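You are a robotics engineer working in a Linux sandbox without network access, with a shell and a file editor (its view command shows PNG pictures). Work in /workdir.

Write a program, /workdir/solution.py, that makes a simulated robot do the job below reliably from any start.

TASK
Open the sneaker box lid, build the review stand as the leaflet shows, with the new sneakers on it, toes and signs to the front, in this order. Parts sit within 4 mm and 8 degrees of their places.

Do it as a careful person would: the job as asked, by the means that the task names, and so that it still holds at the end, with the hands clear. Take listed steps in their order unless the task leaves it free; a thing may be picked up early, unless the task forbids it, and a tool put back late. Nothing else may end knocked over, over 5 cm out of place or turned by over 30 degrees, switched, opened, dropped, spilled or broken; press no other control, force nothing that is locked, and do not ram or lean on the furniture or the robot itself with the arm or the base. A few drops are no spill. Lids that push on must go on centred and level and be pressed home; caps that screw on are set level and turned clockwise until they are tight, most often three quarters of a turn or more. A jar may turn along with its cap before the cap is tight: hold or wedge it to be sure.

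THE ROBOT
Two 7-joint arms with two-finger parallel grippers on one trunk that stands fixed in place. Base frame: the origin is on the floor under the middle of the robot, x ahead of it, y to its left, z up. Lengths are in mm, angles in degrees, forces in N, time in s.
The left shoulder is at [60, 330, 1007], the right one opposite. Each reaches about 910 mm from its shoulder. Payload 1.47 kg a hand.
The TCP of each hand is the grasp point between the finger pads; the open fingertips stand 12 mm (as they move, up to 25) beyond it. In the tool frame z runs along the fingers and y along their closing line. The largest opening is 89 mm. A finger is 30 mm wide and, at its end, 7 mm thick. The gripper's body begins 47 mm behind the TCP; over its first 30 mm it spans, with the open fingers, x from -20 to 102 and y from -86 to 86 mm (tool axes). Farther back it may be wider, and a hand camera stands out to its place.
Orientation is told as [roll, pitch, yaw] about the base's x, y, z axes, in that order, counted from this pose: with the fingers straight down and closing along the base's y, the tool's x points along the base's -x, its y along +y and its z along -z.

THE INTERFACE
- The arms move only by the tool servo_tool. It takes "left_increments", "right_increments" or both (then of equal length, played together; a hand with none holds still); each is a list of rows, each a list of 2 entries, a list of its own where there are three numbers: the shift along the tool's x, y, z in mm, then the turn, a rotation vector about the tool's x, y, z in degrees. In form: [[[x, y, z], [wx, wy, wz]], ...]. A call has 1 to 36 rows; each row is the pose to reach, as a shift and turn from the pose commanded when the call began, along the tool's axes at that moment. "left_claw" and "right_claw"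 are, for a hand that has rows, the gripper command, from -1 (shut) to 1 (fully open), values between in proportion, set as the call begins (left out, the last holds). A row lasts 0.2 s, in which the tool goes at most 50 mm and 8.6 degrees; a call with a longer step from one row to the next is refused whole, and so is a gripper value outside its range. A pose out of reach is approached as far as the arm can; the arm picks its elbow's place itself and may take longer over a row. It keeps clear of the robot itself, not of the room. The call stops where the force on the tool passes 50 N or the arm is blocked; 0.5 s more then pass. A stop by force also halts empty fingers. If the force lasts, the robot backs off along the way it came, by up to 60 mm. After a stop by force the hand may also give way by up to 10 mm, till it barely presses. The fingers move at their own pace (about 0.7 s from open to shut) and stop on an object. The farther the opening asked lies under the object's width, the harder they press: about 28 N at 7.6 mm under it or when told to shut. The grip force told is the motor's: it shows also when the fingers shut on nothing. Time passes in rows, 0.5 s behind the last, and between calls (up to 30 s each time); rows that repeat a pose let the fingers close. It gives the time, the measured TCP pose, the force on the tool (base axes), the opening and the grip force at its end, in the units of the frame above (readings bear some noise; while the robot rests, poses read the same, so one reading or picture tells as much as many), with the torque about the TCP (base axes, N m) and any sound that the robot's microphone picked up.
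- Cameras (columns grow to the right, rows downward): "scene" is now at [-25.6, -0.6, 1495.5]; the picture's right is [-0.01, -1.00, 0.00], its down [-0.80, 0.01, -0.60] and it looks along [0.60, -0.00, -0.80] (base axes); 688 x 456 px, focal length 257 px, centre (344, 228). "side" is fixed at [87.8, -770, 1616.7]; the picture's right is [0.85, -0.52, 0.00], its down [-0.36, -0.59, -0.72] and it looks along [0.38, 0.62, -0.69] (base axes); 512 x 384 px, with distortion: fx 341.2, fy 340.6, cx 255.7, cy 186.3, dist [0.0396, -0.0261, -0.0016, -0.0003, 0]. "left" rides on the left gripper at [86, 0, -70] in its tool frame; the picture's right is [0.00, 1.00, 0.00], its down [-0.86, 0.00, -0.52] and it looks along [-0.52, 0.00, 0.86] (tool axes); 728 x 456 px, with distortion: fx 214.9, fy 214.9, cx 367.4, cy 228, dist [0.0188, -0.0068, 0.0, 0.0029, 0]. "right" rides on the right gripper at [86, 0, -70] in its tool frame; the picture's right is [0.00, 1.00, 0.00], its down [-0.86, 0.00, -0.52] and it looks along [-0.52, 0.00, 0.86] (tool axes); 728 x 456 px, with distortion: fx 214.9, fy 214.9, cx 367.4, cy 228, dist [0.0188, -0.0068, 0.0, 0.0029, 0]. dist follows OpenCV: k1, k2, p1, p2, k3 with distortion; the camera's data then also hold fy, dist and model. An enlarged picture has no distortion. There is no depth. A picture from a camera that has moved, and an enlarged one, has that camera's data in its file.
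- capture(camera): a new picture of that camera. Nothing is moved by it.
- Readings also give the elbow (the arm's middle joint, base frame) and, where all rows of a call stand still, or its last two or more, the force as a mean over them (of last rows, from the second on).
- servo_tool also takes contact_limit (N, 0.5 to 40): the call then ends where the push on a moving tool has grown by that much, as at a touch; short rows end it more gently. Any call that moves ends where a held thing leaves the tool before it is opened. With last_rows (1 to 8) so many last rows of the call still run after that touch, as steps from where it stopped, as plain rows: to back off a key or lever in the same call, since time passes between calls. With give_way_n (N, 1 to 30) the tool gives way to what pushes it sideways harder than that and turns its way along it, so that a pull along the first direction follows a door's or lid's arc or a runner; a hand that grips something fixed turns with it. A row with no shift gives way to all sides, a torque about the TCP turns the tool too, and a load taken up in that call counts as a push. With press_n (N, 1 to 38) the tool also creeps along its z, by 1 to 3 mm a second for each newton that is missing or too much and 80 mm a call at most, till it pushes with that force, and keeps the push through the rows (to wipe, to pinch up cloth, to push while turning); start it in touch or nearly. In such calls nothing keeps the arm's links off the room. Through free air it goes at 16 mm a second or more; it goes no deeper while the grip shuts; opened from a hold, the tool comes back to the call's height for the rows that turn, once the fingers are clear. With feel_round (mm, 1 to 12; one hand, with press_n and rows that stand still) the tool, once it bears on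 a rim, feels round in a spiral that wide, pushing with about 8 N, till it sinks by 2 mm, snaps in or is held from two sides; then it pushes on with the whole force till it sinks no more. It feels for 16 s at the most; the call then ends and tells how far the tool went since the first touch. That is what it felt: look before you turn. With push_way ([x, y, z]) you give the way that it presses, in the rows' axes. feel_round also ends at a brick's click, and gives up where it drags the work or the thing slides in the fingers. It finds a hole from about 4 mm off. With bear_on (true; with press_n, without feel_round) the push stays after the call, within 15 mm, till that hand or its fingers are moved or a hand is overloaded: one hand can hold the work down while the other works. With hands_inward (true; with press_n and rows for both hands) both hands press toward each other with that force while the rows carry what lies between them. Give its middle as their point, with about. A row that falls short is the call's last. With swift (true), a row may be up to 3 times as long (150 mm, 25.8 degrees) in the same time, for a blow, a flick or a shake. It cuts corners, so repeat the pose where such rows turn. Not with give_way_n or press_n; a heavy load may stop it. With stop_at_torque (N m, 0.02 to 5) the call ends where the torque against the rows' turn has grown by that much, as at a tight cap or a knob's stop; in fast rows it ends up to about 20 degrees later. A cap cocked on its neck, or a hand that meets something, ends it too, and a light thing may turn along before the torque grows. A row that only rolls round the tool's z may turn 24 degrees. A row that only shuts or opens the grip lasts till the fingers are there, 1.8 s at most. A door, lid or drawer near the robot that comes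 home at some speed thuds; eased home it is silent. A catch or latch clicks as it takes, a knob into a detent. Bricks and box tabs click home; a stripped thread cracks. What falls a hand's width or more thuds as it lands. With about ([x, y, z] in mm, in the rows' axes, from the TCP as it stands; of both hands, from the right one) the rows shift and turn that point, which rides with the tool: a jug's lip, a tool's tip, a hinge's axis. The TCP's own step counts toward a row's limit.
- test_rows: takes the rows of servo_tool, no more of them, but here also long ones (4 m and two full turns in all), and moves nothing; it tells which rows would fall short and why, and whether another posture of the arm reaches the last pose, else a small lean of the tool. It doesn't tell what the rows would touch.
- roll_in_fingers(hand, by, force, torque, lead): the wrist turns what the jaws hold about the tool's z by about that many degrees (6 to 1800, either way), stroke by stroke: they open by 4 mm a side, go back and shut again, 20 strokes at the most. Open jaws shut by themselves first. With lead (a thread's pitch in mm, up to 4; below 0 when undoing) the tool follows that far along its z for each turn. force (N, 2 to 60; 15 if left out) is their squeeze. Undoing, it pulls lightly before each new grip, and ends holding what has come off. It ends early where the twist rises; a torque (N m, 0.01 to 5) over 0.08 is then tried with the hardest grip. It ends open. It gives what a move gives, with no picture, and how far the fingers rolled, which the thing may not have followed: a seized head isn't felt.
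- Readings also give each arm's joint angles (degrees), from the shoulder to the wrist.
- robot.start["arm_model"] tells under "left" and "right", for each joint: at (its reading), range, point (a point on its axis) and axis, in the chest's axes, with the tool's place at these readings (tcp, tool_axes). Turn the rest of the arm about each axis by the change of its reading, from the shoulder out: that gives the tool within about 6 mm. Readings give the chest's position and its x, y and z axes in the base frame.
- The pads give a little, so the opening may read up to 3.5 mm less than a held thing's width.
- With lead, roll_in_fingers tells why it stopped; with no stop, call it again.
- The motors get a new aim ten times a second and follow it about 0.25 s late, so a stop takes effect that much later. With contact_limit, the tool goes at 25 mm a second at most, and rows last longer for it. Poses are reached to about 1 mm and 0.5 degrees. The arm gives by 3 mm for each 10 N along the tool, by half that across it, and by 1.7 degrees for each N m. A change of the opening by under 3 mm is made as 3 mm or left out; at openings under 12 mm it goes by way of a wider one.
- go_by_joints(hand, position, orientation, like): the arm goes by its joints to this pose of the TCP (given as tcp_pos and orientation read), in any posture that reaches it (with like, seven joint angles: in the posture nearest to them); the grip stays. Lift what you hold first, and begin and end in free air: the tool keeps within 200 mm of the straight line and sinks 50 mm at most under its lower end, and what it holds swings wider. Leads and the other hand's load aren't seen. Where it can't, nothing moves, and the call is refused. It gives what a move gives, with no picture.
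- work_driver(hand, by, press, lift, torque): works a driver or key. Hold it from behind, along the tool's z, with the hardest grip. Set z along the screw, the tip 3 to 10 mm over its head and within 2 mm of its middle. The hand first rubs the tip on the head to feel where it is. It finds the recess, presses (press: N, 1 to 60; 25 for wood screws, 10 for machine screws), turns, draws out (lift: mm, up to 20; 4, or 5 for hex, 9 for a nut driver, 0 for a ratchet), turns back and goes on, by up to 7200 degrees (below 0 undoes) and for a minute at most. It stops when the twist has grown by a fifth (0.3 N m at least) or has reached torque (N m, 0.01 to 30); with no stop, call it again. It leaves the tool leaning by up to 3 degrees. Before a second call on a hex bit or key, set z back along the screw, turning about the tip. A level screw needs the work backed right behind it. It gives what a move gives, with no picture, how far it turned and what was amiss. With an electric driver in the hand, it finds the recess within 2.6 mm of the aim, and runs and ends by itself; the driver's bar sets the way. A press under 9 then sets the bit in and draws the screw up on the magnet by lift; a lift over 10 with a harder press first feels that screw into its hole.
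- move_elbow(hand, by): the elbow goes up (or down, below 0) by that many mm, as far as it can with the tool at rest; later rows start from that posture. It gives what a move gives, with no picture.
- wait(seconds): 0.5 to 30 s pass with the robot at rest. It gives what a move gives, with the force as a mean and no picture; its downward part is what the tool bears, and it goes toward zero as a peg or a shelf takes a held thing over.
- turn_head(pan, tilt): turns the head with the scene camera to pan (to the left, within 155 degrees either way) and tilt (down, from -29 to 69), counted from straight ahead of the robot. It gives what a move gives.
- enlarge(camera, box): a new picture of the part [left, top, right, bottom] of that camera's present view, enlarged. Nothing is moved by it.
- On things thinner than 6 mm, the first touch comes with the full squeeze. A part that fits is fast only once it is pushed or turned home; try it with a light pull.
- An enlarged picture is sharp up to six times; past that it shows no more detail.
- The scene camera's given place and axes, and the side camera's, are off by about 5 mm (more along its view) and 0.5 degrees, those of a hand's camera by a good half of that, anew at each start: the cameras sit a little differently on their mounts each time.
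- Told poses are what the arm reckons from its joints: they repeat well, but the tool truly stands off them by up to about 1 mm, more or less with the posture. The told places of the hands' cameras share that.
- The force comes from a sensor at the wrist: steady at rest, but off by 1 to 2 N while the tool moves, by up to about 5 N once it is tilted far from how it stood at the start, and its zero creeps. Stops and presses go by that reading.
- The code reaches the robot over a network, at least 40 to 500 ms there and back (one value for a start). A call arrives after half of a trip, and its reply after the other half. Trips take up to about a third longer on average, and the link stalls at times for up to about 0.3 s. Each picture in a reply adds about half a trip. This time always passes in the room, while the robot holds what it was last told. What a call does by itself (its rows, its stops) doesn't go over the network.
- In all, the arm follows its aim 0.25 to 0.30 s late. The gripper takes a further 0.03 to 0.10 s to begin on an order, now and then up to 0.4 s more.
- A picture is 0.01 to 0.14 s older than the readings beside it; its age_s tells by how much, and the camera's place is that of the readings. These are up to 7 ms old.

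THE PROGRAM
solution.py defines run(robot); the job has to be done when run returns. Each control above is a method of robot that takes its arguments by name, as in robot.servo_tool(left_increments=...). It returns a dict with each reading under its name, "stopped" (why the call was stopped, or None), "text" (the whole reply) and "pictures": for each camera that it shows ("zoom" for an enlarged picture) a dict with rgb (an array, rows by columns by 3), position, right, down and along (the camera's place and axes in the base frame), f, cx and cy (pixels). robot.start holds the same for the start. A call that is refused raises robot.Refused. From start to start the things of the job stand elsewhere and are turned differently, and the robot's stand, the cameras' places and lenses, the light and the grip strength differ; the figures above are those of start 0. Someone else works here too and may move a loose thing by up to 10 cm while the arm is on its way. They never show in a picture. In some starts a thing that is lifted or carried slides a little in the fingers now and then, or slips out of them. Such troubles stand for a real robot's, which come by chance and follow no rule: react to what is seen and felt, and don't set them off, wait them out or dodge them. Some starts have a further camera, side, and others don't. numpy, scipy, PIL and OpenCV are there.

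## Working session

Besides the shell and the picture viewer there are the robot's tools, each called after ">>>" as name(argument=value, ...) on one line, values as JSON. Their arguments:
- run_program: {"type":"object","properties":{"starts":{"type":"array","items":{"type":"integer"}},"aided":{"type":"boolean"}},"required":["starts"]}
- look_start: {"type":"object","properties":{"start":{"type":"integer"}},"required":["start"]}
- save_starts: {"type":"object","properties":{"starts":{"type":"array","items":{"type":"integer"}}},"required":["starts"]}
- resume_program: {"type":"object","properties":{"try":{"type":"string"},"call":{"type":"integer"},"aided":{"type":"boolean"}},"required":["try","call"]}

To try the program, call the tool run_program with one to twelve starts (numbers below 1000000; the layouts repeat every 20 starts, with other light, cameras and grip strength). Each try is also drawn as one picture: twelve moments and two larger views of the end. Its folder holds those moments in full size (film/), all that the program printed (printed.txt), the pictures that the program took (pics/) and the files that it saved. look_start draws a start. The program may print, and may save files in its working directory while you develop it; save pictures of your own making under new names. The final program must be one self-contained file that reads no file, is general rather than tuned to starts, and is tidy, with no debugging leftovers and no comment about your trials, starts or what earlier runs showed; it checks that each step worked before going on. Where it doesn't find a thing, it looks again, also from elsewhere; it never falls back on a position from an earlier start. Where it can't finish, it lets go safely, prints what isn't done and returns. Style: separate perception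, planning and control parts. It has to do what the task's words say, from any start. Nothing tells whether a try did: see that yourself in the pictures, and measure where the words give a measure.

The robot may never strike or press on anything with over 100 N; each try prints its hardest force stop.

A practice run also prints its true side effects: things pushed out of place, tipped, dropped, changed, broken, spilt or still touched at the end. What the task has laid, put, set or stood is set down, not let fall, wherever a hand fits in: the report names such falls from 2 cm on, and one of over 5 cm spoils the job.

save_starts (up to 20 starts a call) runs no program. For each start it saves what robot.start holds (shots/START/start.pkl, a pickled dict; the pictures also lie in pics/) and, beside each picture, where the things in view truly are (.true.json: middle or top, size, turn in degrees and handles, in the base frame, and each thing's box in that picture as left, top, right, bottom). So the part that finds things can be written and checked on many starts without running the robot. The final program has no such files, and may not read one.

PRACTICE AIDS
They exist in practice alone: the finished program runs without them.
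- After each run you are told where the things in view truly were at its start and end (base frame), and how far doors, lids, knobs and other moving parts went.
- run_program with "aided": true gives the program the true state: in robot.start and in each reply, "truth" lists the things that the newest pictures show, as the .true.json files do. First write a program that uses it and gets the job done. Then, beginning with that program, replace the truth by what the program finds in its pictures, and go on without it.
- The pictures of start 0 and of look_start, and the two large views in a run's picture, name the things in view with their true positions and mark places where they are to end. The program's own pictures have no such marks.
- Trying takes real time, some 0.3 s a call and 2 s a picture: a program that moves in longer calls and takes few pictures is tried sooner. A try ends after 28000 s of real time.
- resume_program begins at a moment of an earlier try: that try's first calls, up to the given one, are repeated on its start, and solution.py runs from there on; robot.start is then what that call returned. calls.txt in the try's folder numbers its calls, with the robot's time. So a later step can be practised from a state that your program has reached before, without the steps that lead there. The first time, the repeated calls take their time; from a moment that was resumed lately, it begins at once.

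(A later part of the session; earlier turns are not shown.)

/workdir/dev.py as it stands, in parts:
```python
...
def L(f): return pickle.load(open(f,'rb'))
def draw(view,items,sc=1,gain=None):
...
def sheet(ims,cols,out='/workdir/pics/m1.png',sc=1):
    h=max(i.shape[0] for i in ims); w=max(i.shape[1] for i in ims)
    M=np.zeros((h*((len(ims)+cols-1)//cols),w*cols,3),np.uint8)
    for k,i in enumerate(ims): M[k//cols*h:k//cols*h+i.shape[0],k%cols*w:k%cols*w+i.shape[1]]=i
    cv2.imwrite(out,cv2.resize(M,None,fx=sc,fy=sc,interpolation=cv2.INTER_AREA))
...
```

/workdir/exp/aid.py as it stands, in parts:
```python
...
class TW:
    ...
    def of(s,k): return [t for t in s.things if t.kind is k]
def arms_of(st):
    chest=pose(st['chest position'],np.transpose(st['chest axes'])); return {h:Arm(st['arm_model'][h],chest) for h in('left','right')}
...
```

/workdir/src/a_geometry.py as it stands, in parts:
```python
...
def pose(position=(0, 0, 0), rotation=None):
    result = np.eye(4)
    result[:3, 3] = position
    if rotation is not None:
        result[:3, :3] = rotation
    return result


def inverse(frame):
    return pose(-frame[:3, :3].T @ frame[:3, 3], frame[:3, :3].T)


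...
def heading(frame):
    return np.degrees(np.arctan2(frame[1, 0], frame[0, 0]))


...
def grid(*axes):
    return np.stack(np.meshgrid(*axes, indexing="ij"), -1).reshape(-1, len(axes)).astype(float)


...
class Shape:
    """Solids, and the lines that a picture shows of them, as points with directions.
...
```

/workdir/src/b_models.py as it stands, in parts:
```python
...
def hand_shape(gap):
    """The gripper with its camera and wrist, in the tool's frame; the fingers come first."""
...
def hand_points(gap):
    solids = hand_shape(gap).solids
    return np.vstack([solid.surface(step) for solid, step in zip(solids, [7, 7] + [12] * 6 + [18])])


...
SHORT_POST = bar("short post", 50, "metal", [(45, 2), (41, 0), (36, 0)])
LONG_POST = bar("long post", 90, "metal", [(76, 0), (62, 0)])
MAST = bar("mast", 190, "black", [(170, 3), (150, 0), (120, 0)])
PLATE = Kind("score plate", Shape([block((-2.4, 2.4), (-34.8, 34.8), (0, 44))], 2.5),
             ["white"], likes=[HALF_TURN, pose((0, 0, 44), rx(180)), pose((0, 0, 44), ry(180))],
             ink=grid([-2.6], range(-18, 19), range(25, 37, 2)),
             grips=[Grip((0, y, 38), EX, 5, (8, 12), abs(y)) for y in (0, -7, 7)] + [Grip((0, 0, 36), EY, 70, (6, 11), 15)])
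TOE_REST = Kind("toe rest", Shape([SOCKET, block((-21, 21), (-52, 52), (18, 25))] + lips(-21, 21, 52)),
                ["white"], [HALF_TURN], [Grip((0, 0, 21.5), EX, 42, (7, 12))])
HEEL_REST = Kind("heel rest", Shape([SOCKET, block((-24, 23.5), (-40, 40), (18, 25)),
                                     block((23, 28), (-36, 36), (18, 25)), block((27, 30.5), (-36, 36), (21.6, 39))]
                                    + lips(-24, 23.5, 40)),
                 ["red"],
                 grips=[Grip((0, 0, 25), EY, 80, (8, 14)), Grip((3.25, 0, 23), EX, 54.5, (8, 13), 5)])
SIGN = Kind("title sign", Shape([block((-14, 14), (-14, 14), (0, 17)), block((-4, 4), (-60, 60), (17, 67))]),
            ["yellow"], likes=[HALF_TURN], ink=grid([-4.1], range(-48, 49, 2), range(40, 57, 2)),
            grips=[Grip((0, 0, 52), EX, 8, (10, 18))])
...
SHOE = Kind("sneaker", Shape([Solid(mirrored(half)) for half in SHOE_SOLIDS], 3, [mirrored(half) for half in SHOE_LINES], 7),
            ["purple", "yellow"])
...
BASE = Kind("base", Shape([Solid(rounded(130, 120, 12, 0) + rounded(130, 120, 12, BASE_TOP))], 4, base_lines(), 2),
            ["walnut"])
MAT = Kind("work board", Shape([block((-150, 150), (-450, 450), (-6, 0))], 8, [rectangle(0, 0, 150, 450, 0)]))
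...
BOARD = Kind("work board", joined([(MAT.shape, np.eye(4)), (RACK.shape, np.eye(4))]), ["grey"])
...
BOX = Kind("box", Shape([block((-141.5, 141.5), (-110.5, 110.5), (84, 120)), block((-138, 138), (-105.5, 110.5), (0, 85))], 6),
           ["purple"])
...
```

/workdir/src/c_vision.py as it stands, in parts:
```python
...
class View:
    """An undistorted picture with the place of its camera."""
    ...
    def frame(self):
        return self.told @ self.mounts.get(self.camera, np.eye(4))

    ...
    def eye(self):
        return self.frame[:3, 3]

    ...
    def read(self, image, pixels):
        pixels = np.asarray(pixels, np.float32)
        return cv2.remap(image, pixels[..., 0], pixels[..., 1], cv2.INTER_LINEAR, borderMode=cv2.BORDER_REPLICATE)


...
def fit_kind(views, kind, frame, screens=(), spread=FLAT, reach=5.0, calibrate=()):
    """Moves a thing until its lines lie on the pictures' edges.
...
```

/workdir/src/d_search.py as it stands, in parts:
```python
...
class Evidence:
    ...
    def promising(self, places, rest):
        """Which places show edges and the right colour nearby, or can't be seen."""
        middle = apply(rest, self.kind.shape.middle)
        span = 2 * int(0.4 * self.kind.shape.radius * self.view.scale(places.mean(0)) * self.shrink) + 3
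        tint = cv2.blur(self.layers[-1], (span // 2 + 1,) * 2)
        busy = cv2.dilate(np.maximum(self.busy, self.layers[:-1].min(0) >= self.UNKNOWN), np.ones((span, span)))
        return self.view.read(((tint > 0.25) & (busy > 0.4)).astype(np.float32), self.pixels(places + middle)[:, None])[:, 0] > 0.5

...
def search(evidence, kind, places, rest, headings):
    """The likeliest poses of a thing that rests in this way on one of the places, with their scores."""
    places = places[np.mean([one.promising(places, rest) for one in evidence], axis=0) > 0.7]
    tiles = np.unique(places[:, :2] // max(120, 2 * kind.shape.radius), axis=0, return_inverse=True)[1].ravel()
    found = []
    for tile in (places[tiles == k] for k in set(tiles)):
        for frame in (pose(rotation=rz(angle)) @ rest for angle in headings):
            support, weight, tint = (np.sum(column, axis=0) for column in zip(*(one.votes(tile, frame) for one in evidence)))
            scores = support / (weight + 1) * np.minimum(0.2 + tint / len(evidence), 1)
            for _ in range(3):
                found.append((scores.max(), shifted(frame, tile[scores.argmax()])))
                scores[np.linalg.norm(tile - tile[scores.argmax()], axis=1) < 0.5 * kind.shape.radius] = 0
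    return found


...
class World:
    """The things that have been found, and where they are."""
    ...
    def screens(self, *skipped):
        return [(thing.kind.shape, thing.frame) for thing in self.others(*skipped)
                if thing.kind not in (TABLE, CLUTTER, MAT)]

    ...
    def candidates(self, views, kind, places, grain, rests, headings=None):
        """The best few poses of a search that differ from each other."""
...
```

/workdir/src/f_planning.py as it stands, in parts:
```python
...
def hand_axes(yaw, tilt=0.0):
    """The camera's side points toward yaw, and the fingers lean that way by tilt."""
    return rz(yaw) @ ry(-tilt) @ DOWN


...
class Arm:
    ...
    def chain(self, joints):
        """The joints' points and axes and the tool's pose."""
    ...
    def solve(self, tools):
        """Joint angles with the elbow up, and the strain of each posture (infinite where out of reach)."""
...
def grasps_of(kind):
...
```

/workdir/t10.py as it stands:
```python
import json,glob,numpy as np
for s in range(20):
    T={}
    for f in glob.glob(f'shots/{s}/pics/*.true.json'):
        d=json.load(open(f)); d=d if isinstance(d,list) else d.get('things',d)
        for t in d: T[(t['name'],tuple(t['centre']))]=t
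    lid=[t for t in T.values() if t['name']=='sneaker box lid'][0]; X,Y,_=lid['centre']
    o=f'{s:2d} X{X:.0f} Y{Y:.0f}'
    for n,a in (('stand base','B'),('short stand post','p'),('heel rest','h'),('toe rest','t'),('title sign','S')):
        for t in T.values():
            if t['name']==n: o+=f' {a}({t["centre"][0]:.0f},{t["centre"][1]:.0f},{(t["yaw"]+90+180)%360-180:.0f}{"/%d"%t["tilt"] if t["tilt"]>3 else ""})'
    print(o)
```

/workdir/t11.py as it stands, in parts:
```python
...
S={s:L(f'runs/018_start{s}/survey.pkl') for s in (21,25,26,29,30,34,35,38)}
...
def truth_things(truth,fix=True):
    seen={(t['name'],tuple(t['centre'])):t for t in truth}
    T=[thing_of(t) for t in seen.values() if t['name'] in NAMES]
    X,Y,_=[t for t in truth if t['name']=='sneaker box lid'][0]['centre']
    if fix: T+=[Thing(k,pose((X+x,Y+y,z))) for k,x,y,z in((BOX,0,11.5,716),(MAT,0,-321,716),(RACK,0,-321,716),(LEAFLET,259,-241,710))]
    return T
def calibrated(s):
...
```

```bash
cd /workdir; cat t15.py t17.py t5.py; cat exp/e9.py; python3 t10.py
```

```text
from t11 import *
import time,sys
for k in (SHORT_POST,LONG_POST,MAST,PLATE,TOE_REST,HEEL_REST,SIGN,SHOE): print(k.name,[r[2,:3].round(2).tolist() for r in k.steady],len(k.shape.points),len(k.skin))
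for s in S:
    m={}; V={n:View(p,p['camera'],m) for n,p in S[s][0].items()}; W=World(); T=truth_things(S[s][1],False)
    X,Y,_=[t for t in S[s][1] if t['name']=='sneaker box lid'][0]['centre']
    tr={BOX:(X,Y+11.5),BASE:[t for t in T if t.kind is BASE][0].frame[:2,3],BOARD:(X,Y-321),LEAFLET:(X+259,Y-241)}
    for k,hd,z in ((BOX,range(-30,31,5),716),(BASE,None,716),(BOARD,range(-20,21,2),716),(LEAFLET,range(-30,31,3),710)):
        t0=time.time(); c=W.candidates([V['s_all']],k,grid(range(350,1001,8),range(-400,600,8),[z]),7,[np.eye(4)],hd)
        fits=[fit_shape([V['s_all']],k.shape,f,W.screens(),reach=8) for _,f in c[:3]]
        print(s,k.name,round(time.time()-t0,1),[(round(float(a),2),round(float(f.score),2),*(f.frame[:2,3]-tr[k]).round().tolist(),round(heading(f.frame))) for (a,_),f in zip(c,fits)])
        f=max(fits,key=lambda f:f.score)
        if k is BOARD: W.add(MAT,f.frame); W.add(RACK,f.frame)
        else: W.add(k,f.frame)
from t11 import *
import time,sys
for s in map(int,sys.argv[1:]):
    V,T,W,g=calibrated(s); vs=[V[n] for n in('s_right','sur0','sur1')]; M=W.of(MAT)[0].frame
    for t in T:
        if t.kind in(BOX,LEAFLET): W.add(t.kind,t.frame)
    places=W.floor(apply(M,grid(np.arange(-180,290,3),np.arange(-620,-40,3),[0]))[:,:2]); o=f'{s} cal {g.score:.2f}'
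    for k,n in ((SIGN,1),(HEEL_REST,2),(TOE_REST,2),(PLATE,1),(MAST,1),(LONG_POST,2),(SHORT_POST,2)):
        c=W.candidates(vs,k,places,3,k.rests[:2 if k is SHORT_POST else 1]); o+=f'\n   {k.name:11s}'
        fits=sorted(((W.settle(vs,k,f,tipping=k in(HEEL_REST,) and i<4),i) for i,(_,f) in enumerate(c)),key=lambda a:-a[0].score); got=0
        for f,i in fits:
            th=Thing(k,f.frame)
            if any(np.linalg.norm(t.middle-th.middle)<16 for t in W.of(k)): continue
            if got==n: o+=f' next {f.score:.2f} lean {lean(f.frame):.0f}'; break
            if k.ink is not None: th.frame=th.frame@k.likes[np.argmax([ink_seen(vs,k,th.frame@l,W.screens()) for l in k.likes])]
            W.things.append(th); got+=1; tr=min((t for t in T if t.kind is k),key=lambda t:np.linalg.norm(t.middle-th.middle))
            o+=f' #{i} {f.score:.2f} e{np.linalg.norm(th.middle-tr.middle):.1f} a{min(apart(th.frame,tr.frame@w)[1] for w in k.twins):.1f} |'
    print(o)
from dev import *
exec(open('exp/aid.py').read())
import sys
for s in map(int,sys.argv[1:]):
    st=L(f'shots/{s}/start.pkl'); A=arms_of(st)
    W=TW([t for f in glob.glob(f'shots/{s}/pics/*.true.json') for t in json.load(open(f))['things']]); P=Planner(A,W)
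    b=W.of(BASE)[0]
    if abs(heading(b.frame))>20: b.frame=pose(b.frame[:3,3])
    done=[]; o=[]; t0=time.time()
    for k,T in steps(b.frame):
        r=[(P.transfer(t,[T@w for w in k.twins]),t) for t in W.of(k) if t not in done]
        (c,side,g,pl),t=min(r,key=lambda x:x[0][0]); done.append(t)
        o.append('%s:%s'%(k.name[:4],'--' if side is None else '%s%d/%d'%(side[0].upper(),c,tilt_of(pl@g.tool))))
        t.frame=T
    print(s,b.frame[:2,3],*o,'%.0fs'%(time.time()-t0))
def run(robot):
    link=Link(robot); H=Hand(link,'left'); A=arms_of(robot.start)['left']
    def tr(n,name):
        r=link.call('enlarge',camera='left',box=[60,0,668,380]); save(n,r['pictures']['zoom'],(H.frame,H.gap,r['truth']))
        return [(q['centre'],q['yaw'],q['tilt']) for q in r['truth'] if q['name']==name][0]
    T=pose((540,287,1000),hand_axes(0)); H.set_posture(T,A.solve([T])[0][0])
    for n,S,s,cases in (('right trail sneaker',pose((495,287,719)),-1,((66,38,0,5,-5),(66,38,0,5,5),(74,42,15,7,0),(82,46,30,10,0))),('left trail sneaker',pose((495,185,719)),1,((72,48,12,6,0),(84,50,40,10,0),(80,52,28,9,0)))):
      for i,(xx,z,tilt,yaw,roll) in enumerate(cases):
        R=rz(-s*yaw)@rx(s*roll)@hand_axes(0,tilt); G=S@pose((xx,s*(24.7-.15*(xx-68)),z+14),R)@pose((0,0,14-fingertip(8)))
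        H.slide(raised(G,70),gap=26); H.slide(raised(G,48)); f0=H.reading('wrist_force'); st=H.slide(G,4,contact_limit=4); o=f'{xx,z,tilt,yaw,roll} down {bool(st)} {(H.frame[:3,3]-G[:3,3])[2]:.1f}'
        H.set_gap(0); g=H.frame; o+=f' gap {H.gap}'
        H.slide(raised(g,25),5); link.call('wait',seconds=3); q=tr(f'l{s}_{i}',n)
        print(o,H.gap,'moved',np.array(q[0])-apply(S,[0,0,44+25]),round(wrap(q[1]-180-heading(S))),'tilt',q[2])
        H.slide(raised(g,-2),4,contact_limit=4); H.set_gap(26); H.slide(raised(G,70),10); q=tr(f'd{s}_{i}',n)
        S=pose((*q[0][:2],719),rz(q[1]-180))
 0 X545 Y221 B(504,-48,-8) p(763,-313,-26) p(731,-486,-179) h(520,-251,-174) h(748,-393,17) t(440,-290,0) t(421,-512,-26) S(601,-325,0)
 1 X645 Y371 B(645,90,0) p(889,-129,9) p(520,-319,24) h(631,-135,0) h(842,-326,-166) t(540,-140,0) t(604,-435,-90) S(701,-175,0)
 2 X495 Y221 B(495,-60,0) p(615,-231,-90) p(517,-549,65) h(481,-285,0) h(692,-410,14) t(390,-290,0) t(419,-512,59) S(551,-325,0)
 3 X645 Y271 B(645,-10,0) p(685,-187,-164) p(834,-309,35) h(630,-235,0) h(650,-475,176) t(501,-235,173) t(524,-408,10) S(701,-275,0)
 4 X495 Y321 B(495,40,0) p(636,-155,96) p(430,-305,170) h(434,-228,99) h(432,-425,90) t(368,-146,-103) t(684,-387,-162) S(551,-225,0)
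 5 X595 Y171 B(557,-93,-77) p(818,-336,4) p(793,-516,50) h(580,-335,0) h(580,-562,17) t(490,-340,0) t(454,-470,149) S(651,-375,0)
 6 X545 Y371 B(545,90,0) p(777,-121,-74) p(748,-445,-40) h(530,-135,0) h(542,-297,13) t(464,-103,-2) t(432,-383,-144) S(604,-161,-178)
 7 X645 Y221 B(645,-60,0) p(862,-273,-126) p(662,-354,-179) h(630,-285,0) h(630,-415,0) t(521,-268,-174) t(849,-390,64) S(701,-325,0)
 8 X545 Y271 B(545,-10,0) p(612,-186,74) p(510,-560,167) h(530,-235,0) h(419,-365,150) t(403,-208,-28) t(646,-583,-94) S(601,-275,0)
 9 X545 Y271 B(545,-10,0) p(762,-278,132) p(602,-373,102) h(530,-235,0) h(529,-515,134/18) t(445,-275,9) t(479,-392,-54) S(601,-275,0)
10 X645 Y321 B(608,4,-177) p(833,-188,142) p(760,-433,142) h(630,-185,0) h(630,-315,0) t(552,-220,-17) t(532,-396,-48) S(701,-225,0)
11 X495 Y371 B(495,90,0) p(529,-76,156) p(432,-258,63) h(726,-172,-161) h(496,-444,79) t(462,-140,-92) t(358,-268,21) S(551,-175,0)
12 X645 Y221 B(645,-60,0) p(736,-236,168) p(686,-425,-100) h(595,-273,2) h(629,-532,161) t(518,-258,175) t(519,-517,-32) S(701,-325,0)
13 X645 Y321 B(645,40,0) p(836,-194,65) p(770,-449,-76) h(630,-185,0) h(843,-299,-60) t(517,-196,-146) t(621,-423,164) S(701,-225,0)
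14 X645 Y171 B(645,-110,0) p(828,-385,-170) p(827,-515,105/90) h(616,-309,-5) h(824,-569,6) t(540,-340,0) t(626,-574,98) S(701,-375,0)
15 X582 Y273 B(570,-46,-1) p(805,-270,52) p(760,-457,-21/90) h(569,-233,0) h(589,-511,171/17) t(479,-238,0) t(488,-407,173) S(640,-273,0)
16 X495 Y271 B(491,-41,-179) p(624,-186,71) p(357,-472,141) h(480,-235,0) h(470,-458,-79) t(390,-240,0) t(390,-380,0) S(551,-275,0)
17 X545 Y221 B(521,-55,4) p(613,-227,-42) p(685,-530,-171) h(521,-342,65) h(528,-538,79) t(440,-290,0) t(511,-448,-113) S(601,-325,0)
18 X575 Y325 B(574,44,0) p(781,-233,83) p(752,-253,-179/90) h(560,-181,0) h(560,-311,0) t(450,-183,64) t(478,-357,155) S(630,-221,0)
19 X645 Y321 B(645,40,0) p(834,-237,-166) p(531,-309,47) h(636,-144,-174) h(719,-543,-83) t(540,-190,0) t(555,-436,49) S(701,-225,0)
```

View /workdir/start0/pics/000_scene.png

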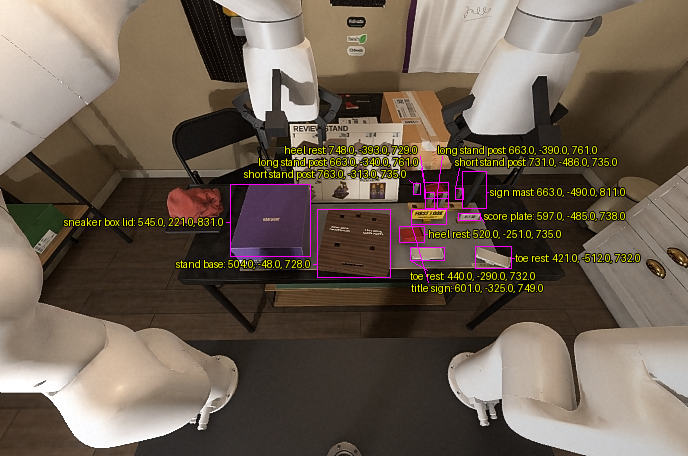

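```bash
cd /workdir; python3 -c "
from t11 import *
sheet([S[s][0][n]['rgb'][...,::-1] for s in (21,34) for n in ('s_all','s_right')],2,sc=1)
print({k:(v['rgb'].shape) for k,v in S[21][0].items()})
print([ (k,type(v).__name__) for k,v in L('shots/0/start.pkl').items()])
"; ls pics | head -80; ls runs; sed -n 1,200p runs/017_start16/printed.txt | cut -c1-260
```

```text
{'wide': (456, 688, 3), 's_all': (456, 688, 3), 's_left': (456, 688, 3), 's_right': (456, 688, 3), 'cal0': (453, 728, 3), 'cal1': (453, 728, 3), 'cal2': (453, 728, 3), 'sur0': (453, 728, 3), 'sur1': (453, 728, 3)}
[('stopped', 'NoneType'), ('text', 'str'), ('clock', 'float'), ('left_tcp_pos', 'list'), ('left_orientation', 'list'), ('left_wrist_force', 'list'), ('left_ft_torque', 'list'), ('left_finger_gap', 'float'), ('left_grip_force', 'float'), ('left_joint angles', 'list'), ('left_elbow', 'list'), ('right_tcp_pos', 'list'), ('right_orientation', 'list'), ('right_wrist_force', 'list'), ('right_ft_torque', 'list'), ('right_finger_gap', 'float'), ('right_grip_force', 'float'), ('right_joint angles', 'list'), ('right_elbow', 'list'), ('chest position', 'list'), ('chest axes', 'list'), ('head pan, tilt', 'list'), ('pictures', 'dict'), ('arm_model', 'dict')]
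M2.pkl
M2l.pkl
all0.png
all1.png
leaf.png
m1.png
m2.png
zz.png
002_start0
003_start2
004_start2
005_start2
006_start2
007_start2
008_start2
009_start2
010_start2
011_start2
012_start2
013_start2
014_start2
015_start2
016_start10
017_start16
018_start21
018_start25
018_start26
018_start29
018_start30
018_start34
018_start35
018_start38
019_start2
left 3.4 [-11.3, -24.4, -0.4, 115.4, 0.0, 88.9, -11.7]
right 6.7 [-11.3, -24.3, -0.2, 115.4, -0.1, 89.0, -11.6]
20.079430658470685 5 14.999999999999972
  go right 21 top 1120 None [0.3 0.3] [ -4.  16.  -2. 123. -21.  42. -80.] [ -5.  15.  -1. 123. -22.  42. -80.]
  go right 28 top 872 None [1.7 0.6] [ 29.  33.  -6. 100.  26.  44.  95.] [ 22.  33.   2. 100.  19.  43.  99.]
None [-10.2   2.   -1.5] ([482.0, -41.0], 182.0, 'part', array([  1. ,  11.4, -30.5]), 744.0, 1)
follow True
steer [455. -12.] -179 None [-1.5  0.2  0.2] [0.1 0.9 2. ] 5.1 [453.0, -13.0] 182.0 part [  0.6  10.8 -30.3] 744.0 1 3 [ 33.  34.  -4. 106.  27.  35.  96.]
[[ 25.9  33.5   3.1 106.9  21.   33.9 100.1]]
follow True
steer [455. -12.] -150 None [-3.3  2.3  0.3] [ -0.8   2.  -11.5] 7.2 [447.0, 2.0] 202.0 part [ -4.3   9.6 -29.8] 744.0 0 4 [32. 40.  1. 94. 21. 47. 81.]
follow True
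steer [455. -12.] -120 None [-0.8  1.4 -0.7] [-0.3  0.8  1.1] 6.8 [453.0, -12.0] 241.0 part [ -9.3   4.9 -29.1] 744.0 0 5 [33. 46.  7. 82. 10. 60. 56.]
follow True
steer [455. -12.] -90 None [0.9 0.4 0.7] [-1.6  2.7 -0.4] 6.8 [454.0, -13.0] 270.0 part [-11.   -0.1 -29.1] 744.0 0 4 [35. 46. 11. 83.  2. 64. 38.]
follow True
steer [455. -12.] -60 None [ 0.9  1.5 -1.3] [-0.8 -5.   0.6] 5.5 [461.0, -10.0] -57.0 part [ -9.   -6.4 -28.7] 744.0 0 4 [36. 41. 15. 92. -6. 64. 18.]
follow True
steer [455. -12.] -30 None [-0.5  1.5  0.1] [ 5.  -2.9  2. ] 5.1 [456.0, -11.0] -29.0 part [ -5.4  -9.7 -28.8] 744.0 0 4 [ 35.  32.  19. 107. -15.  59.   0.]
follow True
steer [455. -12.] 0 None [-1.8 -0.3 -1.4] [-3.6  2.5 -2.1] 6.1 [454.0, -17.0] -2.0 part [  0.2 -11.2 -28.8] 744.0 0 4 [ 31.  22.  22. 124. -23.  51. -21.]
follow True
steer [440. -12.] 0 None [ 5.6 -5.6  2.7] [-0.1 -0.5  4.7] 5.1 [444.0, -10.0] 2.0 part [  1.2 -10.4 -28.7] 744.0 0 2 [ 32.  21.  23. 126. -24.  49. -22.]
([444.0, -10.0], 2.0, 'part', array([  4.8, -11.9, -75.4]), 744.0, 0)
```

View /workdir/pics/m1.png

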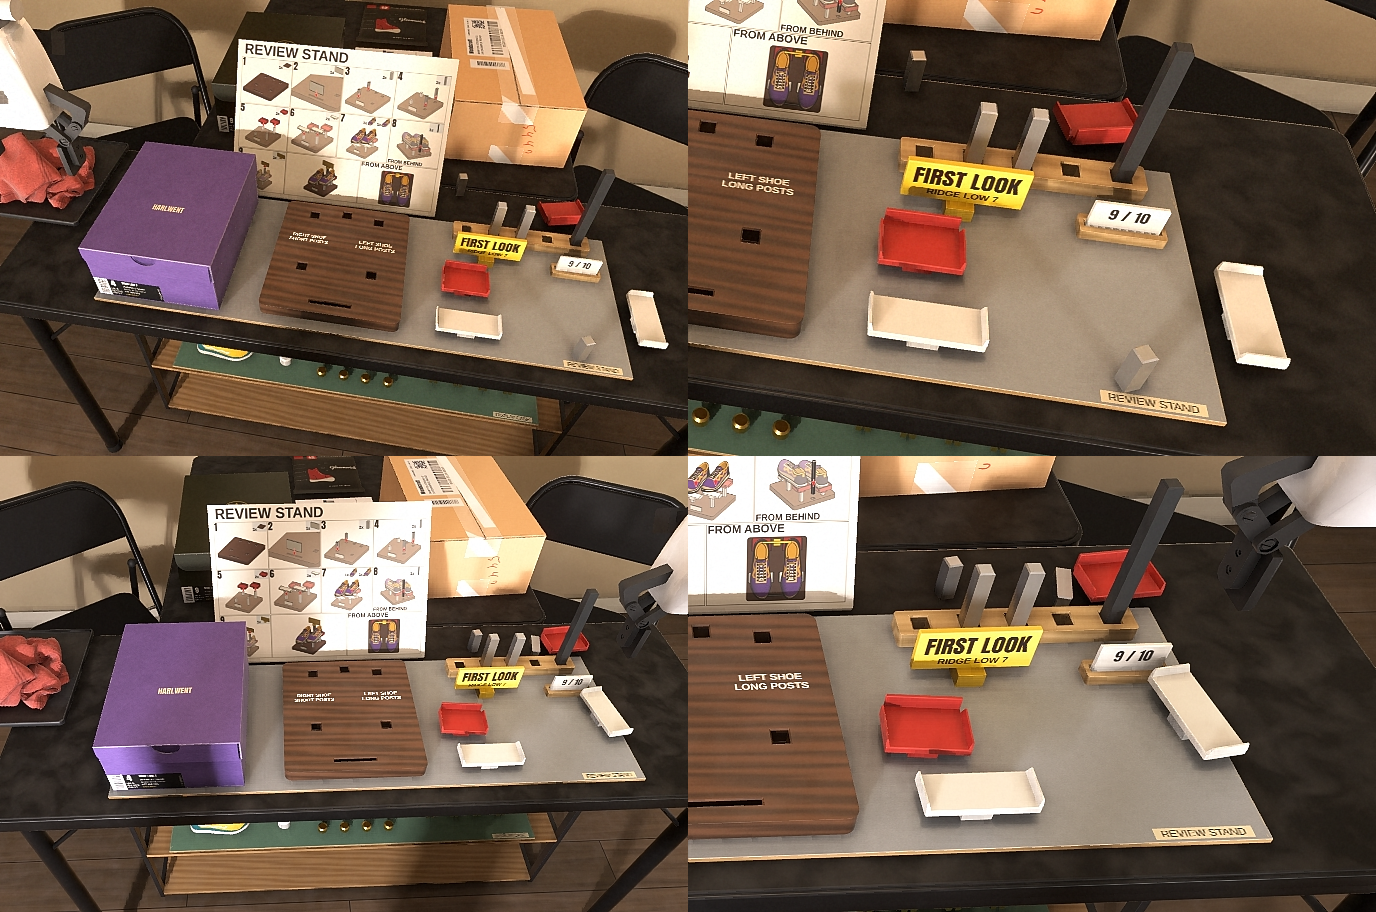

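```bash
cd /workdir; cat > /tmp/a.py <<'E'
import sys; sys.path.insert(0,'/workdir')
from dev import *
exec(open('exp/aid.py').read())
st=L('shots/0/start.pkl'); A=arms_of(st)['right']
for T in (pose((600,-330,760),hand_axes(0)),pose((780,-330,760),hand_axes(0,60))):
    j,s=A.solve([T]); p,a,t=A.chain(j); print(j,s); print(np.c_[p[0],a[0]])
print(A.limits.T, len(hand_points(34)))
import time; t=time.time(); A.solve([T]); print(time.time()-t); t=time.time(); A.solve([T]*1000); print(time.time()-t)
for k in (SHORT_POST,LONG_POST,MAST,PLATE,TOE_REST,HEEL_REST,SIGN,SHOE): print(k.name,[r[2,:3].round(2).tolist() for r in k.steady],len(grasps_of(k)))
E
python3 /tmp/a.py; sed -i 's/fit_shape(\[V\[.s_all.\]\],k.shape,/fit_kind([V["s_all"]],k,/' t15.py; python3 t15.py | tail -32 | cut -c1-130
```

```text
[[  0.   30.7   0.  112.    0.   37.3  -0. ]] [0.]
[[  59.8 -329.9 1007.1    0.     0.     1. ]
 [  59.8 -329.9 1007.1    0.     1.     0. ]
 [ 209.5 -329.9 1259.     0.5    0.     0.9]
 [ 254.6 -329.9 1232.2    0.     1.    -0. ]
 [ 523.9 -330.  1006.9    0.6   -0.    -0.8]
 [ 523.9 -330.  1006.9    0.     1.     0. ]
 [ 599.9 -330.   909.8    0.    -0.    -1. ]]
[[ -0.  59.   0. 101.  -0. -40.   0.]] [26.]
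[[  59.8 -329.9 1007.1    0.     0.     1. ]
 [  59.8 -329.9 1007.1    0.     1.     0. ]
 [ 311.1 -329.9 1157.8    0.9   -0.     0.5]
 [ 338.1 -329.9 1112.8    0.     1.    -0. ]
 [ 528.2 -330.   817.5    0.3   -0.    -0.9]
 [ 528.2 -330.   817.5   -0.     1.    -0. ]
 [ 650.2 -330.   834.8    0.9   -0.    -0.5]]
[[-175. -116. -175.   -3. -175.  -95. -175.]
 [ 175.  118.  175.  181.  175.  178.  175.]] 1647
0.009818792343139648
0.13418149948120117
short post [[0.0, 0.0, 1.0], [-0.0, -1.0, 0.0]] 1728
long post [[0.0, 0.0, 1.0], [-0.0, -1.0, 0.0]] 944
mast [[-0.0, -1.0, 0.0]] 1160
score plate [[1.0, 0.0, 0.0], [-1.0, 0.0, 0.0]] 382
toe rest [[0.0, 0.0, 1.0], [0.93, 0.0, 0.36], [0.0, 0.0, -1.0]] 96
heel rest [[0.0, 0.0, 1.0], [-0.79, 0.0, 0.61], [0.87, 0.0, 0.49], [0.94, 0.0, -0.35], [0.12, 0.0, -0.99]] 192
title sign [[0.0, 0.0, 1.0], [0.98, 0.0, -0.2], [-0.98, 0.0, -0.2]] 28
sneaker [[0.0, 0.0, 1.0], [-0.07, 0.99, -0.1], [-0.07, -0.99, -0.1], [0.05, 0.89, -0.45], [0.05, -0.89, -0.45], [0.24, 0.0, -0.97]] 0
21 box 0.3 [(0.76, 0.51, 6.0, 14.0, 0), (0.59, 0.24, -51.0, 14.0, 7), (0.5, 0.25, 14.0, -15.0, -10)]
21 base 3.0 [(0.82, 0.72, 3.0, 12.0, 0), (0.72, 0.52, 3.0, 12.0, -180), (0.7, 0.49, 17.0, 3.0, 90)]
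21 work board 0.8 [(0.63, 0.27, 1.0, -9.0, 0), (0.51, 0.25, 1.0, -71.0, -1), (0.5, 0.18, 76.0, 13.0, -15)]
21 leaflet 0.5 [(0.83, 0.6, 20.0, 19.0, 0), (0.62, 0.35, -19.0, 16.0, -11), (0.54, 0.23, -344.0, -355.0, 2)]
25 box 0.2 [(0.79, 0.62, 8.0, -4.0, -1), (0.56, 0.3, -101.0, -3.0, -1), (0.53, 0.35, 90.0, -5.0, -1)]
25 base 1.5 [(0.76, 0.69, 3.0, -4.0, -78), (0.67, 0.37, -4.0, -13.0, 10), (0.64, 0.35, -1.0, -14.0, -171)]
25 work board 0.7 [(0.65, 0.43, 1.0, -4.0, -1), (0.55, 0.3, 2.0, 198.0, -1), (0.53, 0.26, 2.0, 156.0, -1)]
25 leaflet 0.6 [(0.86, 0.65, 5.0, -8.0, -1), (0.64, 0.41, 10.0, 100.0, -2), (0.63, 0.41, 147.0, 7.0, 0)]
26 box 0.3 [(0.76, 0.61, -13.0, 9.0, 0), (0.56, 0.21, -69.0, 3.0, 8), (0.48, 0.26, -103.0, 9.0, 0)]
26 base 2.0 [(0.8, 0.6, -14.0, 9.0, 0), (0.71, 0.51, -27.0, 9.0, 180), (0.7, 0.39, -9.0, -1.0, 90)]
26 work board 0.8 [(0.55, 0.31, -17.0, -10.0, 0), (0.5, 0.2, -40.0, 169.0, 4), (0.49, 0.21, -195.0, 255.0, 2)]
26 leaflet 0.6 [(0.72, 0.74, -16.0, 10.0, -1), (0.67, 0.4, 124.0, 48.0, -1), (0.6, 0.34, -53.0, 17.0, -16)]
29 box 0.2 [(0.78, 0.6, -5.0, -1.0, 1), (0.54, 0.23, -95.0, -3.0, 2), (0.45, 0.24, -49.0, 1.0, -2)]
29 base 2.1 [(0.79, 0.72, -2.0, -2.0, 1), (0.72, 0.58, -15.0, -3.0, -179), (0.7, 0.44, 8.0, -12.0, 90)]
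29 work board 0.7 [(0.6, 0.23, 6.0, -28.0, -1), (0.56, 0.3, -7.0, 153.0, 1), (0.51, 0.21, -68.0, -21.0, 8)]
29 leaflet 0.5 [(0.85, 0.62, -1.0, 1.0, 1), (0.66, 0.38, 8.0, -109.0, 3), (0.63, 0.33, 140.0, 100.0, 0)]
30 box 0.2 [(0.81, 0.5, 3.0, 1.0, 0), (0.55, 0.24, -93.0, 2.0, 0), (0.54, 0.26, 14.0, -21.0, -9)]
30 base 2.2 [(0.8, 0.66, -1.0, -2.0, -177), (0.73, 0.46, -36.0, -4.0, 3), (0.71, 0.45, 8.0, 7.0, -87)]
30 work board 0.7 [(0.53, 0.21, 2.0, 170.0, 5), (0.52, 0.23, -4.0, -71.0, -1), (0.51, 0.3, -7.0, -347.0, -1)]
30 leaflet 0.5 [(0.82, 0.64, 15.0, 2.0, 0), (0.65, 0.43, 17.0, -112.0, 0), (0.61, 0.37, 17.0, 208.0, -6)]
34 box 0.2 [(0.77, 0.45, 5.0, 8.0, 0), (0.59, 0.26, -88.0, 7.0, 0), (0.54, 0.32, 97.0, 9.0, 1)]
34 base 2.2 [(0.81, 0.63, 6.0, 3.0, 0), (0.73, 0.5, 13.0, 3.0, -180), (0.71, 0.33, 28.0, -7.0, 87)]
34 work board 0.7 [(0.65, 0.37, 1.0, 0.0, 0), (0.55, 0.29, 1.0, 188.0, 0), (0.51, 0.22, 24.0, -6.0, -3)]
34 leaflet 0.5 [(0.82, 0.62, 26.0, -2.0, 0), (0.61, 0.44, 25.0, 108.0, 0), (0.6, 0.5, 26.0, -103.0, 0)]
35 box 0.2 [(0.78, 0.6, 5.0, -3.0, 0), (0.58, 0.21, -72.0, -6.0, 4), (0.52, 0.23, -40.0, 4.0, -6)]
35 base 1.6 [(0.81, 0.7, 6.0, -6.0, -1), (0.74, 0.48, 18.0, 4.0, -91), (0.72, 0.56, -9.0, -5.0, 179)]
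35 work board 0.7 [(0.63, 0.23, 5.0, -78.0, 0), (0.62, 0.28, -9.0, 192.0, 3), (0.56, 0.27, 10.0, -7.0, -1)]
35 leaflet 0.5 [(0.86, 0.64, 19.0, -6.0, 1), (0.65, 0.45, 28.0, 101.0, 1), (0.64, 0.33, 29.0, -110.0, 4)]
38 box 0.2 [(0.82, 0.58, 8.0, -2.0, 0), (0.55, 0.2, -65.0, 16.0, 15), (0.53, 0.28, -82.0, -2.0, 0)]
38 base 2.9 [(0.82, 0.68, 7.0, -4.0, 0), (0.72, 0.47, 20.0, -14.0, 90), (0.71, 0.58, -7.0, -4.0, 180)]
38 work board 1.0 [(0.6, 0.29, 3.0, 164.0, 0), (0.56, 0.23, 3.0, -55.0, 0), (0.52, 0.25, 3.0, -8.0, 2)]
38 leaflet 0.7 [(0.84, 0.63, 15.0, 10.0, 1), (0.64, 0.45, 158.0, 46.0, 1), (0.62, 0.4, 27.0, -101.0, 1)]
```

```bash
cd /workdir; cat > t18.py <<'E'
from t11 import *
import time,sys
for s in S:
    T=truth_things(S[s][1]); m={}; V={n:View(p,p['camera'],m) for n,p in S[s][0].items()}; B=[t for t in T if t.kind is BASE][0]; M=[t for t in T if t.kind is MAT][0].frame
    for n,v in V.items():
        if v.camera!='scene': v.own=[(Shape(hand_shape(88).solids[:5],lines=[]),S[s][0][n]['hands'][v.camera][0])]
    W=World(); c=W.candidates([V['s_all']],BASE,grid(*(np.arange(-32,33,8)+a for a in B.frame[:2,3]),[716]),7,[np.eye(4)],[heading(B.frame)])
    rough=fit_kind([V['s_all']],BASE,c[0][1],reach=8).frame
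    f=fit_kind([V[f'cal{i}'] for i in range(3)],BASE,B.frame,spread=(30,30,1,1e-3,1e-3,30),reach=8,calibrate=['right']); o=f'{s} cal {f.score:.2f}'; f=f.frame
    v=V['s_all']; m['scene']=inverse(v.told)@f@inverse(rough)@v.frame
    W.add(BASE,f); W.add(BOX,[t for t in T if t.kind is BOX][0].frame)
    for names in (['s_all'],['s_all','cal0','sur0','sur1'],['sur0','sur1']):
        vs=[V[n] for n in names]; t0=time.time()
        c=W.candidates(vs,BOARD,grid(f[0,3]+np.arange(-120,121,5),f[1,3]+np.arange(-330,331,5),[716]),5,[np.eye(4)],np.arange(-15,15.1,1.))
        fits=[fit_kind(vs,BOARD,fr,W.screens(),reach=6) for _,fr in c[:3]]
        o+=f'\n   {time.time()-t0:.1f} '+str([(round(float(a),2),round(float(g.score),2),*(g.frame[:2,3]-M[:2,3]).round().tolist(),round(heading(g.frame))) for (a,_),g in zip(c,fits)])
    print(o)
E
python3 t18.py
```

```text
21 cal 0.82
   1.1 [(0.59, 0.28, -4.0, -21.0, 0), (0.56, 0.28, -4.0, -67.0, 0), (0.53, 0.28, -4.0, 166.0, 0)]
   4.2 [(0.48, 0.26, -0.0, -68.0, 0), (0.43, 0.26, -0.0, -37.0, 0), (0.41, 0.16, 15.0, -78.0, -5)]
   1.9 [(0.49, 0.3, -2.0, -56.0, 0), (0.45, 0.27, -2.0, -69.0, 0), (0.43, 0.19, -29.0, -61.0, 5)]
25 cal 0.77
   1.3 [(0.67, 0.43, -3.0, -0.0, 0), (0.55, 0.28, -3.0, 184.0, 0), (0.51, 0.26, 11.0, 7.0, -4)]
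   3.9 [(0.59, 0.18, -32.0, 176.0, 4), (0.58, 0.49, -1.0, -0.0, 0), (0.56, 0.26, -2.0, 185.0, 0)]
   2.1 [(0.6, 0.22, -49.0, 154.0, 7), (0.6, 0.52, -1.0, 0.0, 0), (0.58, 0.2, -25.0, 188.0, 4)]
26 cal 0.77
   1.1 [(0.54, 0.32, -3.0, -19.0, 0), (0.51, 0.26, -4.0, -60.0, -1), (0.48, 0.19, -20.0, 161.0, 3)]
   4.0 [(0.9, 0.21, 3.0, -32.0, -1), (0.87, 0.21, 24.0, -8.0, -5), (0.87, 0.26, -0.0, -39.0, 0)]
   1.8 [(0.94, 0.19, 10.0, 113.0, -2), (0.94, 0.16, 33.0, -34.0, -6), (0.94, 0.24, -1.0, 109.0, 0)]
29 cal 0.74
   1.1 [(0.62, 0.29, -2.0, -29.0, 0), (0.54, 0.22, 14.0, -23.0, -3), (0.54, 0.28, -3.0, 175.0, 0)]
   3.9 [(0.85, 0.27, -0.0, 167.0, 0), (0.78, 0.17, -38.0, 95.0, 10), (0.7, 0.17, 118.0, 295.0, 9)]
   1.6 [(0.79, 0.19, -105.0, 60.0, 9), (0.76, 0.19, 103.0, 252.0, 9), (0.75, 0.19, -83.0, 95.0, 14)]
30 cal 0.80
   1.1 [(0.51, 0.23, -3.0, -70.0, -1), (0.51, 0.3, -1.0, 164.0, -1), (0.47, 0.21, 6.0, 267.0, 9)]
   2.8 [(0.45, 0.25, -0.0, -90.0, 0), (0.43, 0.17, 14.0, -81.0, -4), (0.42, 0.17, 22.0, -42.0, -5)]
   1.2 [(0.51, 0.22, 20.0, 15.0, -4), (0.49, 0.28, -1.0, -101.0, 0), (0.47, 0.2, 19.0, -31.0, -4)]
34 cal 0.79
   1.1 [(0.62, 0.31, -5.0, -24.0, 0), (0.56, 0.2, 3.0, -34.0, 1), (0.55, 0.21, 16.0, -19.0, -3)]
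   3.8 [(0.88, 0.19, 24.0, 152.0, -4), (0.83, 0.16, 98.0, 288.0, 5), (0.7, 0.16, -88.0, 146.0, 14)]
   1.5 [(0.84, 0.2, 82.0, 158.0, -16), (0.8, 0.18, -91.0, 148.0, 13), (0.79, 0.19, 116.0, 252.0, 5)]
35 cal 0.75
   1.3 [(0.58, 0.28, -13.0, 200.0, 3), (0.58, 0.24, -0.0, -54.0, 0), (0.53, 0.19, 13.0, -22.0, -2)]
   3.1 [(0.45, 0.24, 1.0, -84.0, 0), (0.44, 0.17, 25.0, -72.0, -7), (0.42, 0.17, -91.0, -62.0, 4)]
   1.3 [(0.45, 0.16, 23.0, -75.0, -7), (0.43, 0.18, -38.0, -69.0, -1), (0.42, 0.26, -1.0, -99.0, 1)]
38 cal 0.75
   0.9 [(0.57, 0.22, -12.0, 181.0, 2), (0.56, 0.18, -11.0, 165.0, 2), (0.55, 0.24, -5.0, -66.0, 0)]
   3.7 [(0.88, 0.18, 72.0, 161.0, -13), (0.87, 0.18, -104.0, 11.0, -15), (0.87, 0.19, 64.0, 209.0, -14)]
   1.7 [(0.87, 0.19, -12.0, 179.0, 5), (0.8, 0.18, -116.0, 124.0, 2), (0.78, 0.21, 107.0, 298.0, -3)]
```

```bash
cd /workdir; cat > t19.py <<'E'
from t11 import *
ims=[]
for s in (21,25,26,29,30,35):
    V,T,W,g=calibrated(s); M=[t for t in T if t.kind is MAT][0].frame
    ims.append(draw(V['s_all'],[(BOARD.shape,M)])[120:420]); print(s,(W.of(MAT)[0].frame-M)[:2,3],g.score)
sheet(ims,2)
E
python3 t19.py
```

```text
21 [-0.53  0.06] 0.7496244423095907
25 [-1.11  0.04] 0.735515621948323
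26 [-0.31 -0.95] 0.6921001925244448
29 [ 0.74 -1.09] 0.7317034301281223
30 [-0.81 -0.69] 0.7639907998906516
35 [0.58 0.58] 0.7573739423432252
```

View /workdir/pics/m1.png

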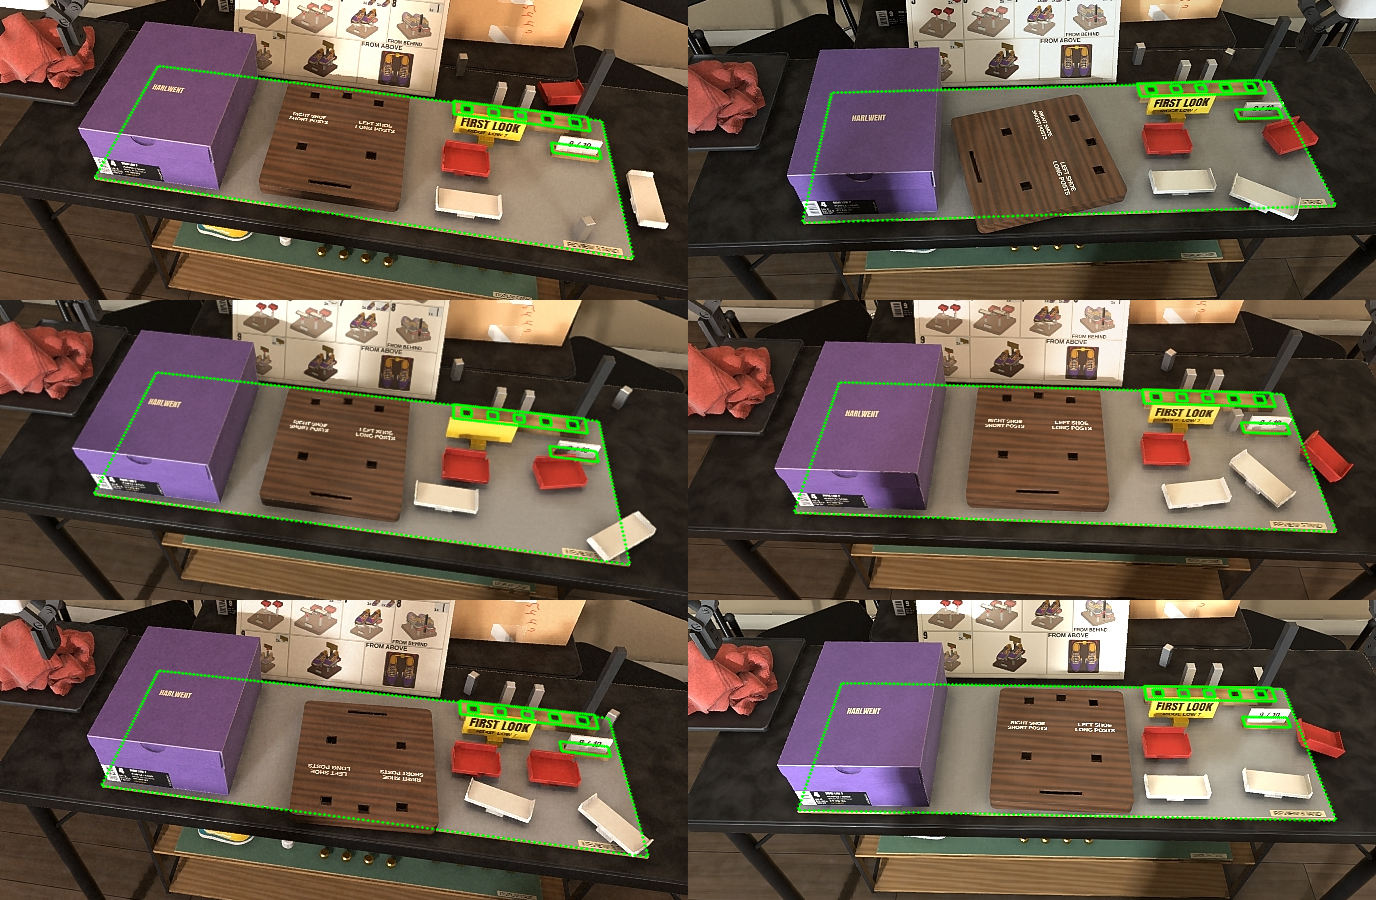

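```bash
cd /workdir; python3 - <<'E'
import re
p='src/d_search.py'; s=open(p).read()
s=s.replace("""    places = places[np.mean([one.promising(places, rest) for one in evidence], axis=0) > 0.7]
""","""    if kind is not BOARD:
        places = places[np.mean([one.promising(places, rest) for one in evidence], axis=0) > 0.7]
""")
open(p,'w').write(s)
E
sed -i "s/for names in (.*):/for names in (['s_all'],):/" t18.py; python3 t18.py
```

```text
21 cal 0.82
   1.3 [(0.65, 0.43, -4.0, -0.0, 0), (0.56, 0.28, -4.0, -67.0, 0), (0.55, 0.27, 14.0, 7.0, -4)]
25 cal 0.77
   1.1 [(0.67, 0.43, -3.0, -0.0, 0), (0.55, 0.28, -3.0, 184.0, 0), (0.51, 0.26, 11.0, 7.0, -4)]
26 cal 0.77
   1.1 [(0.65, 0.42, -3.0, 5.0, 0), (0.51, 0.26, -4.0, -60.0, -1), (0.47, 0.23, 16.0, 11.0, -6)]
29 cal 0.74
   1.2 [(0.68, 0.41, -2.0, -5.0, 0), (0.55, 0.25, 14.0, 3.0, -3), (0.54, 0.22, 14.0, -23.0, -3)]
30 cal 0.80
   1.1 [(0.54, 0.28, -2.0, 12.0, -1), (0.47, 0.21, 6.0, 267.0, 9), (0.47, 0.21, 15.0, 1.0, -3)]
34 cal 0.79
   1.2 [(0.63, 0.37, -5.0, -2.0, 0), (0.56, 0.2, 3.0, -34.0, 1), (0.55, 0.22, 16.0, -9.0, -4)]
35 cal 0.75
   1.2 [(0.64, 0.37, -0.0, -3.0, 0), (0.58, 0.28, -13.0, 200.0, 3), (0.53, 0.21, 24.0, -21.0, -3)]
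38 cal 0.75
   1.2 [(0.57, 0.22, -12.0, 181.0, 2), (0.57, 0.4, -5.0, -0.0, 0), (0.56, 0.18, -11.0, 165.0, 2)]
```

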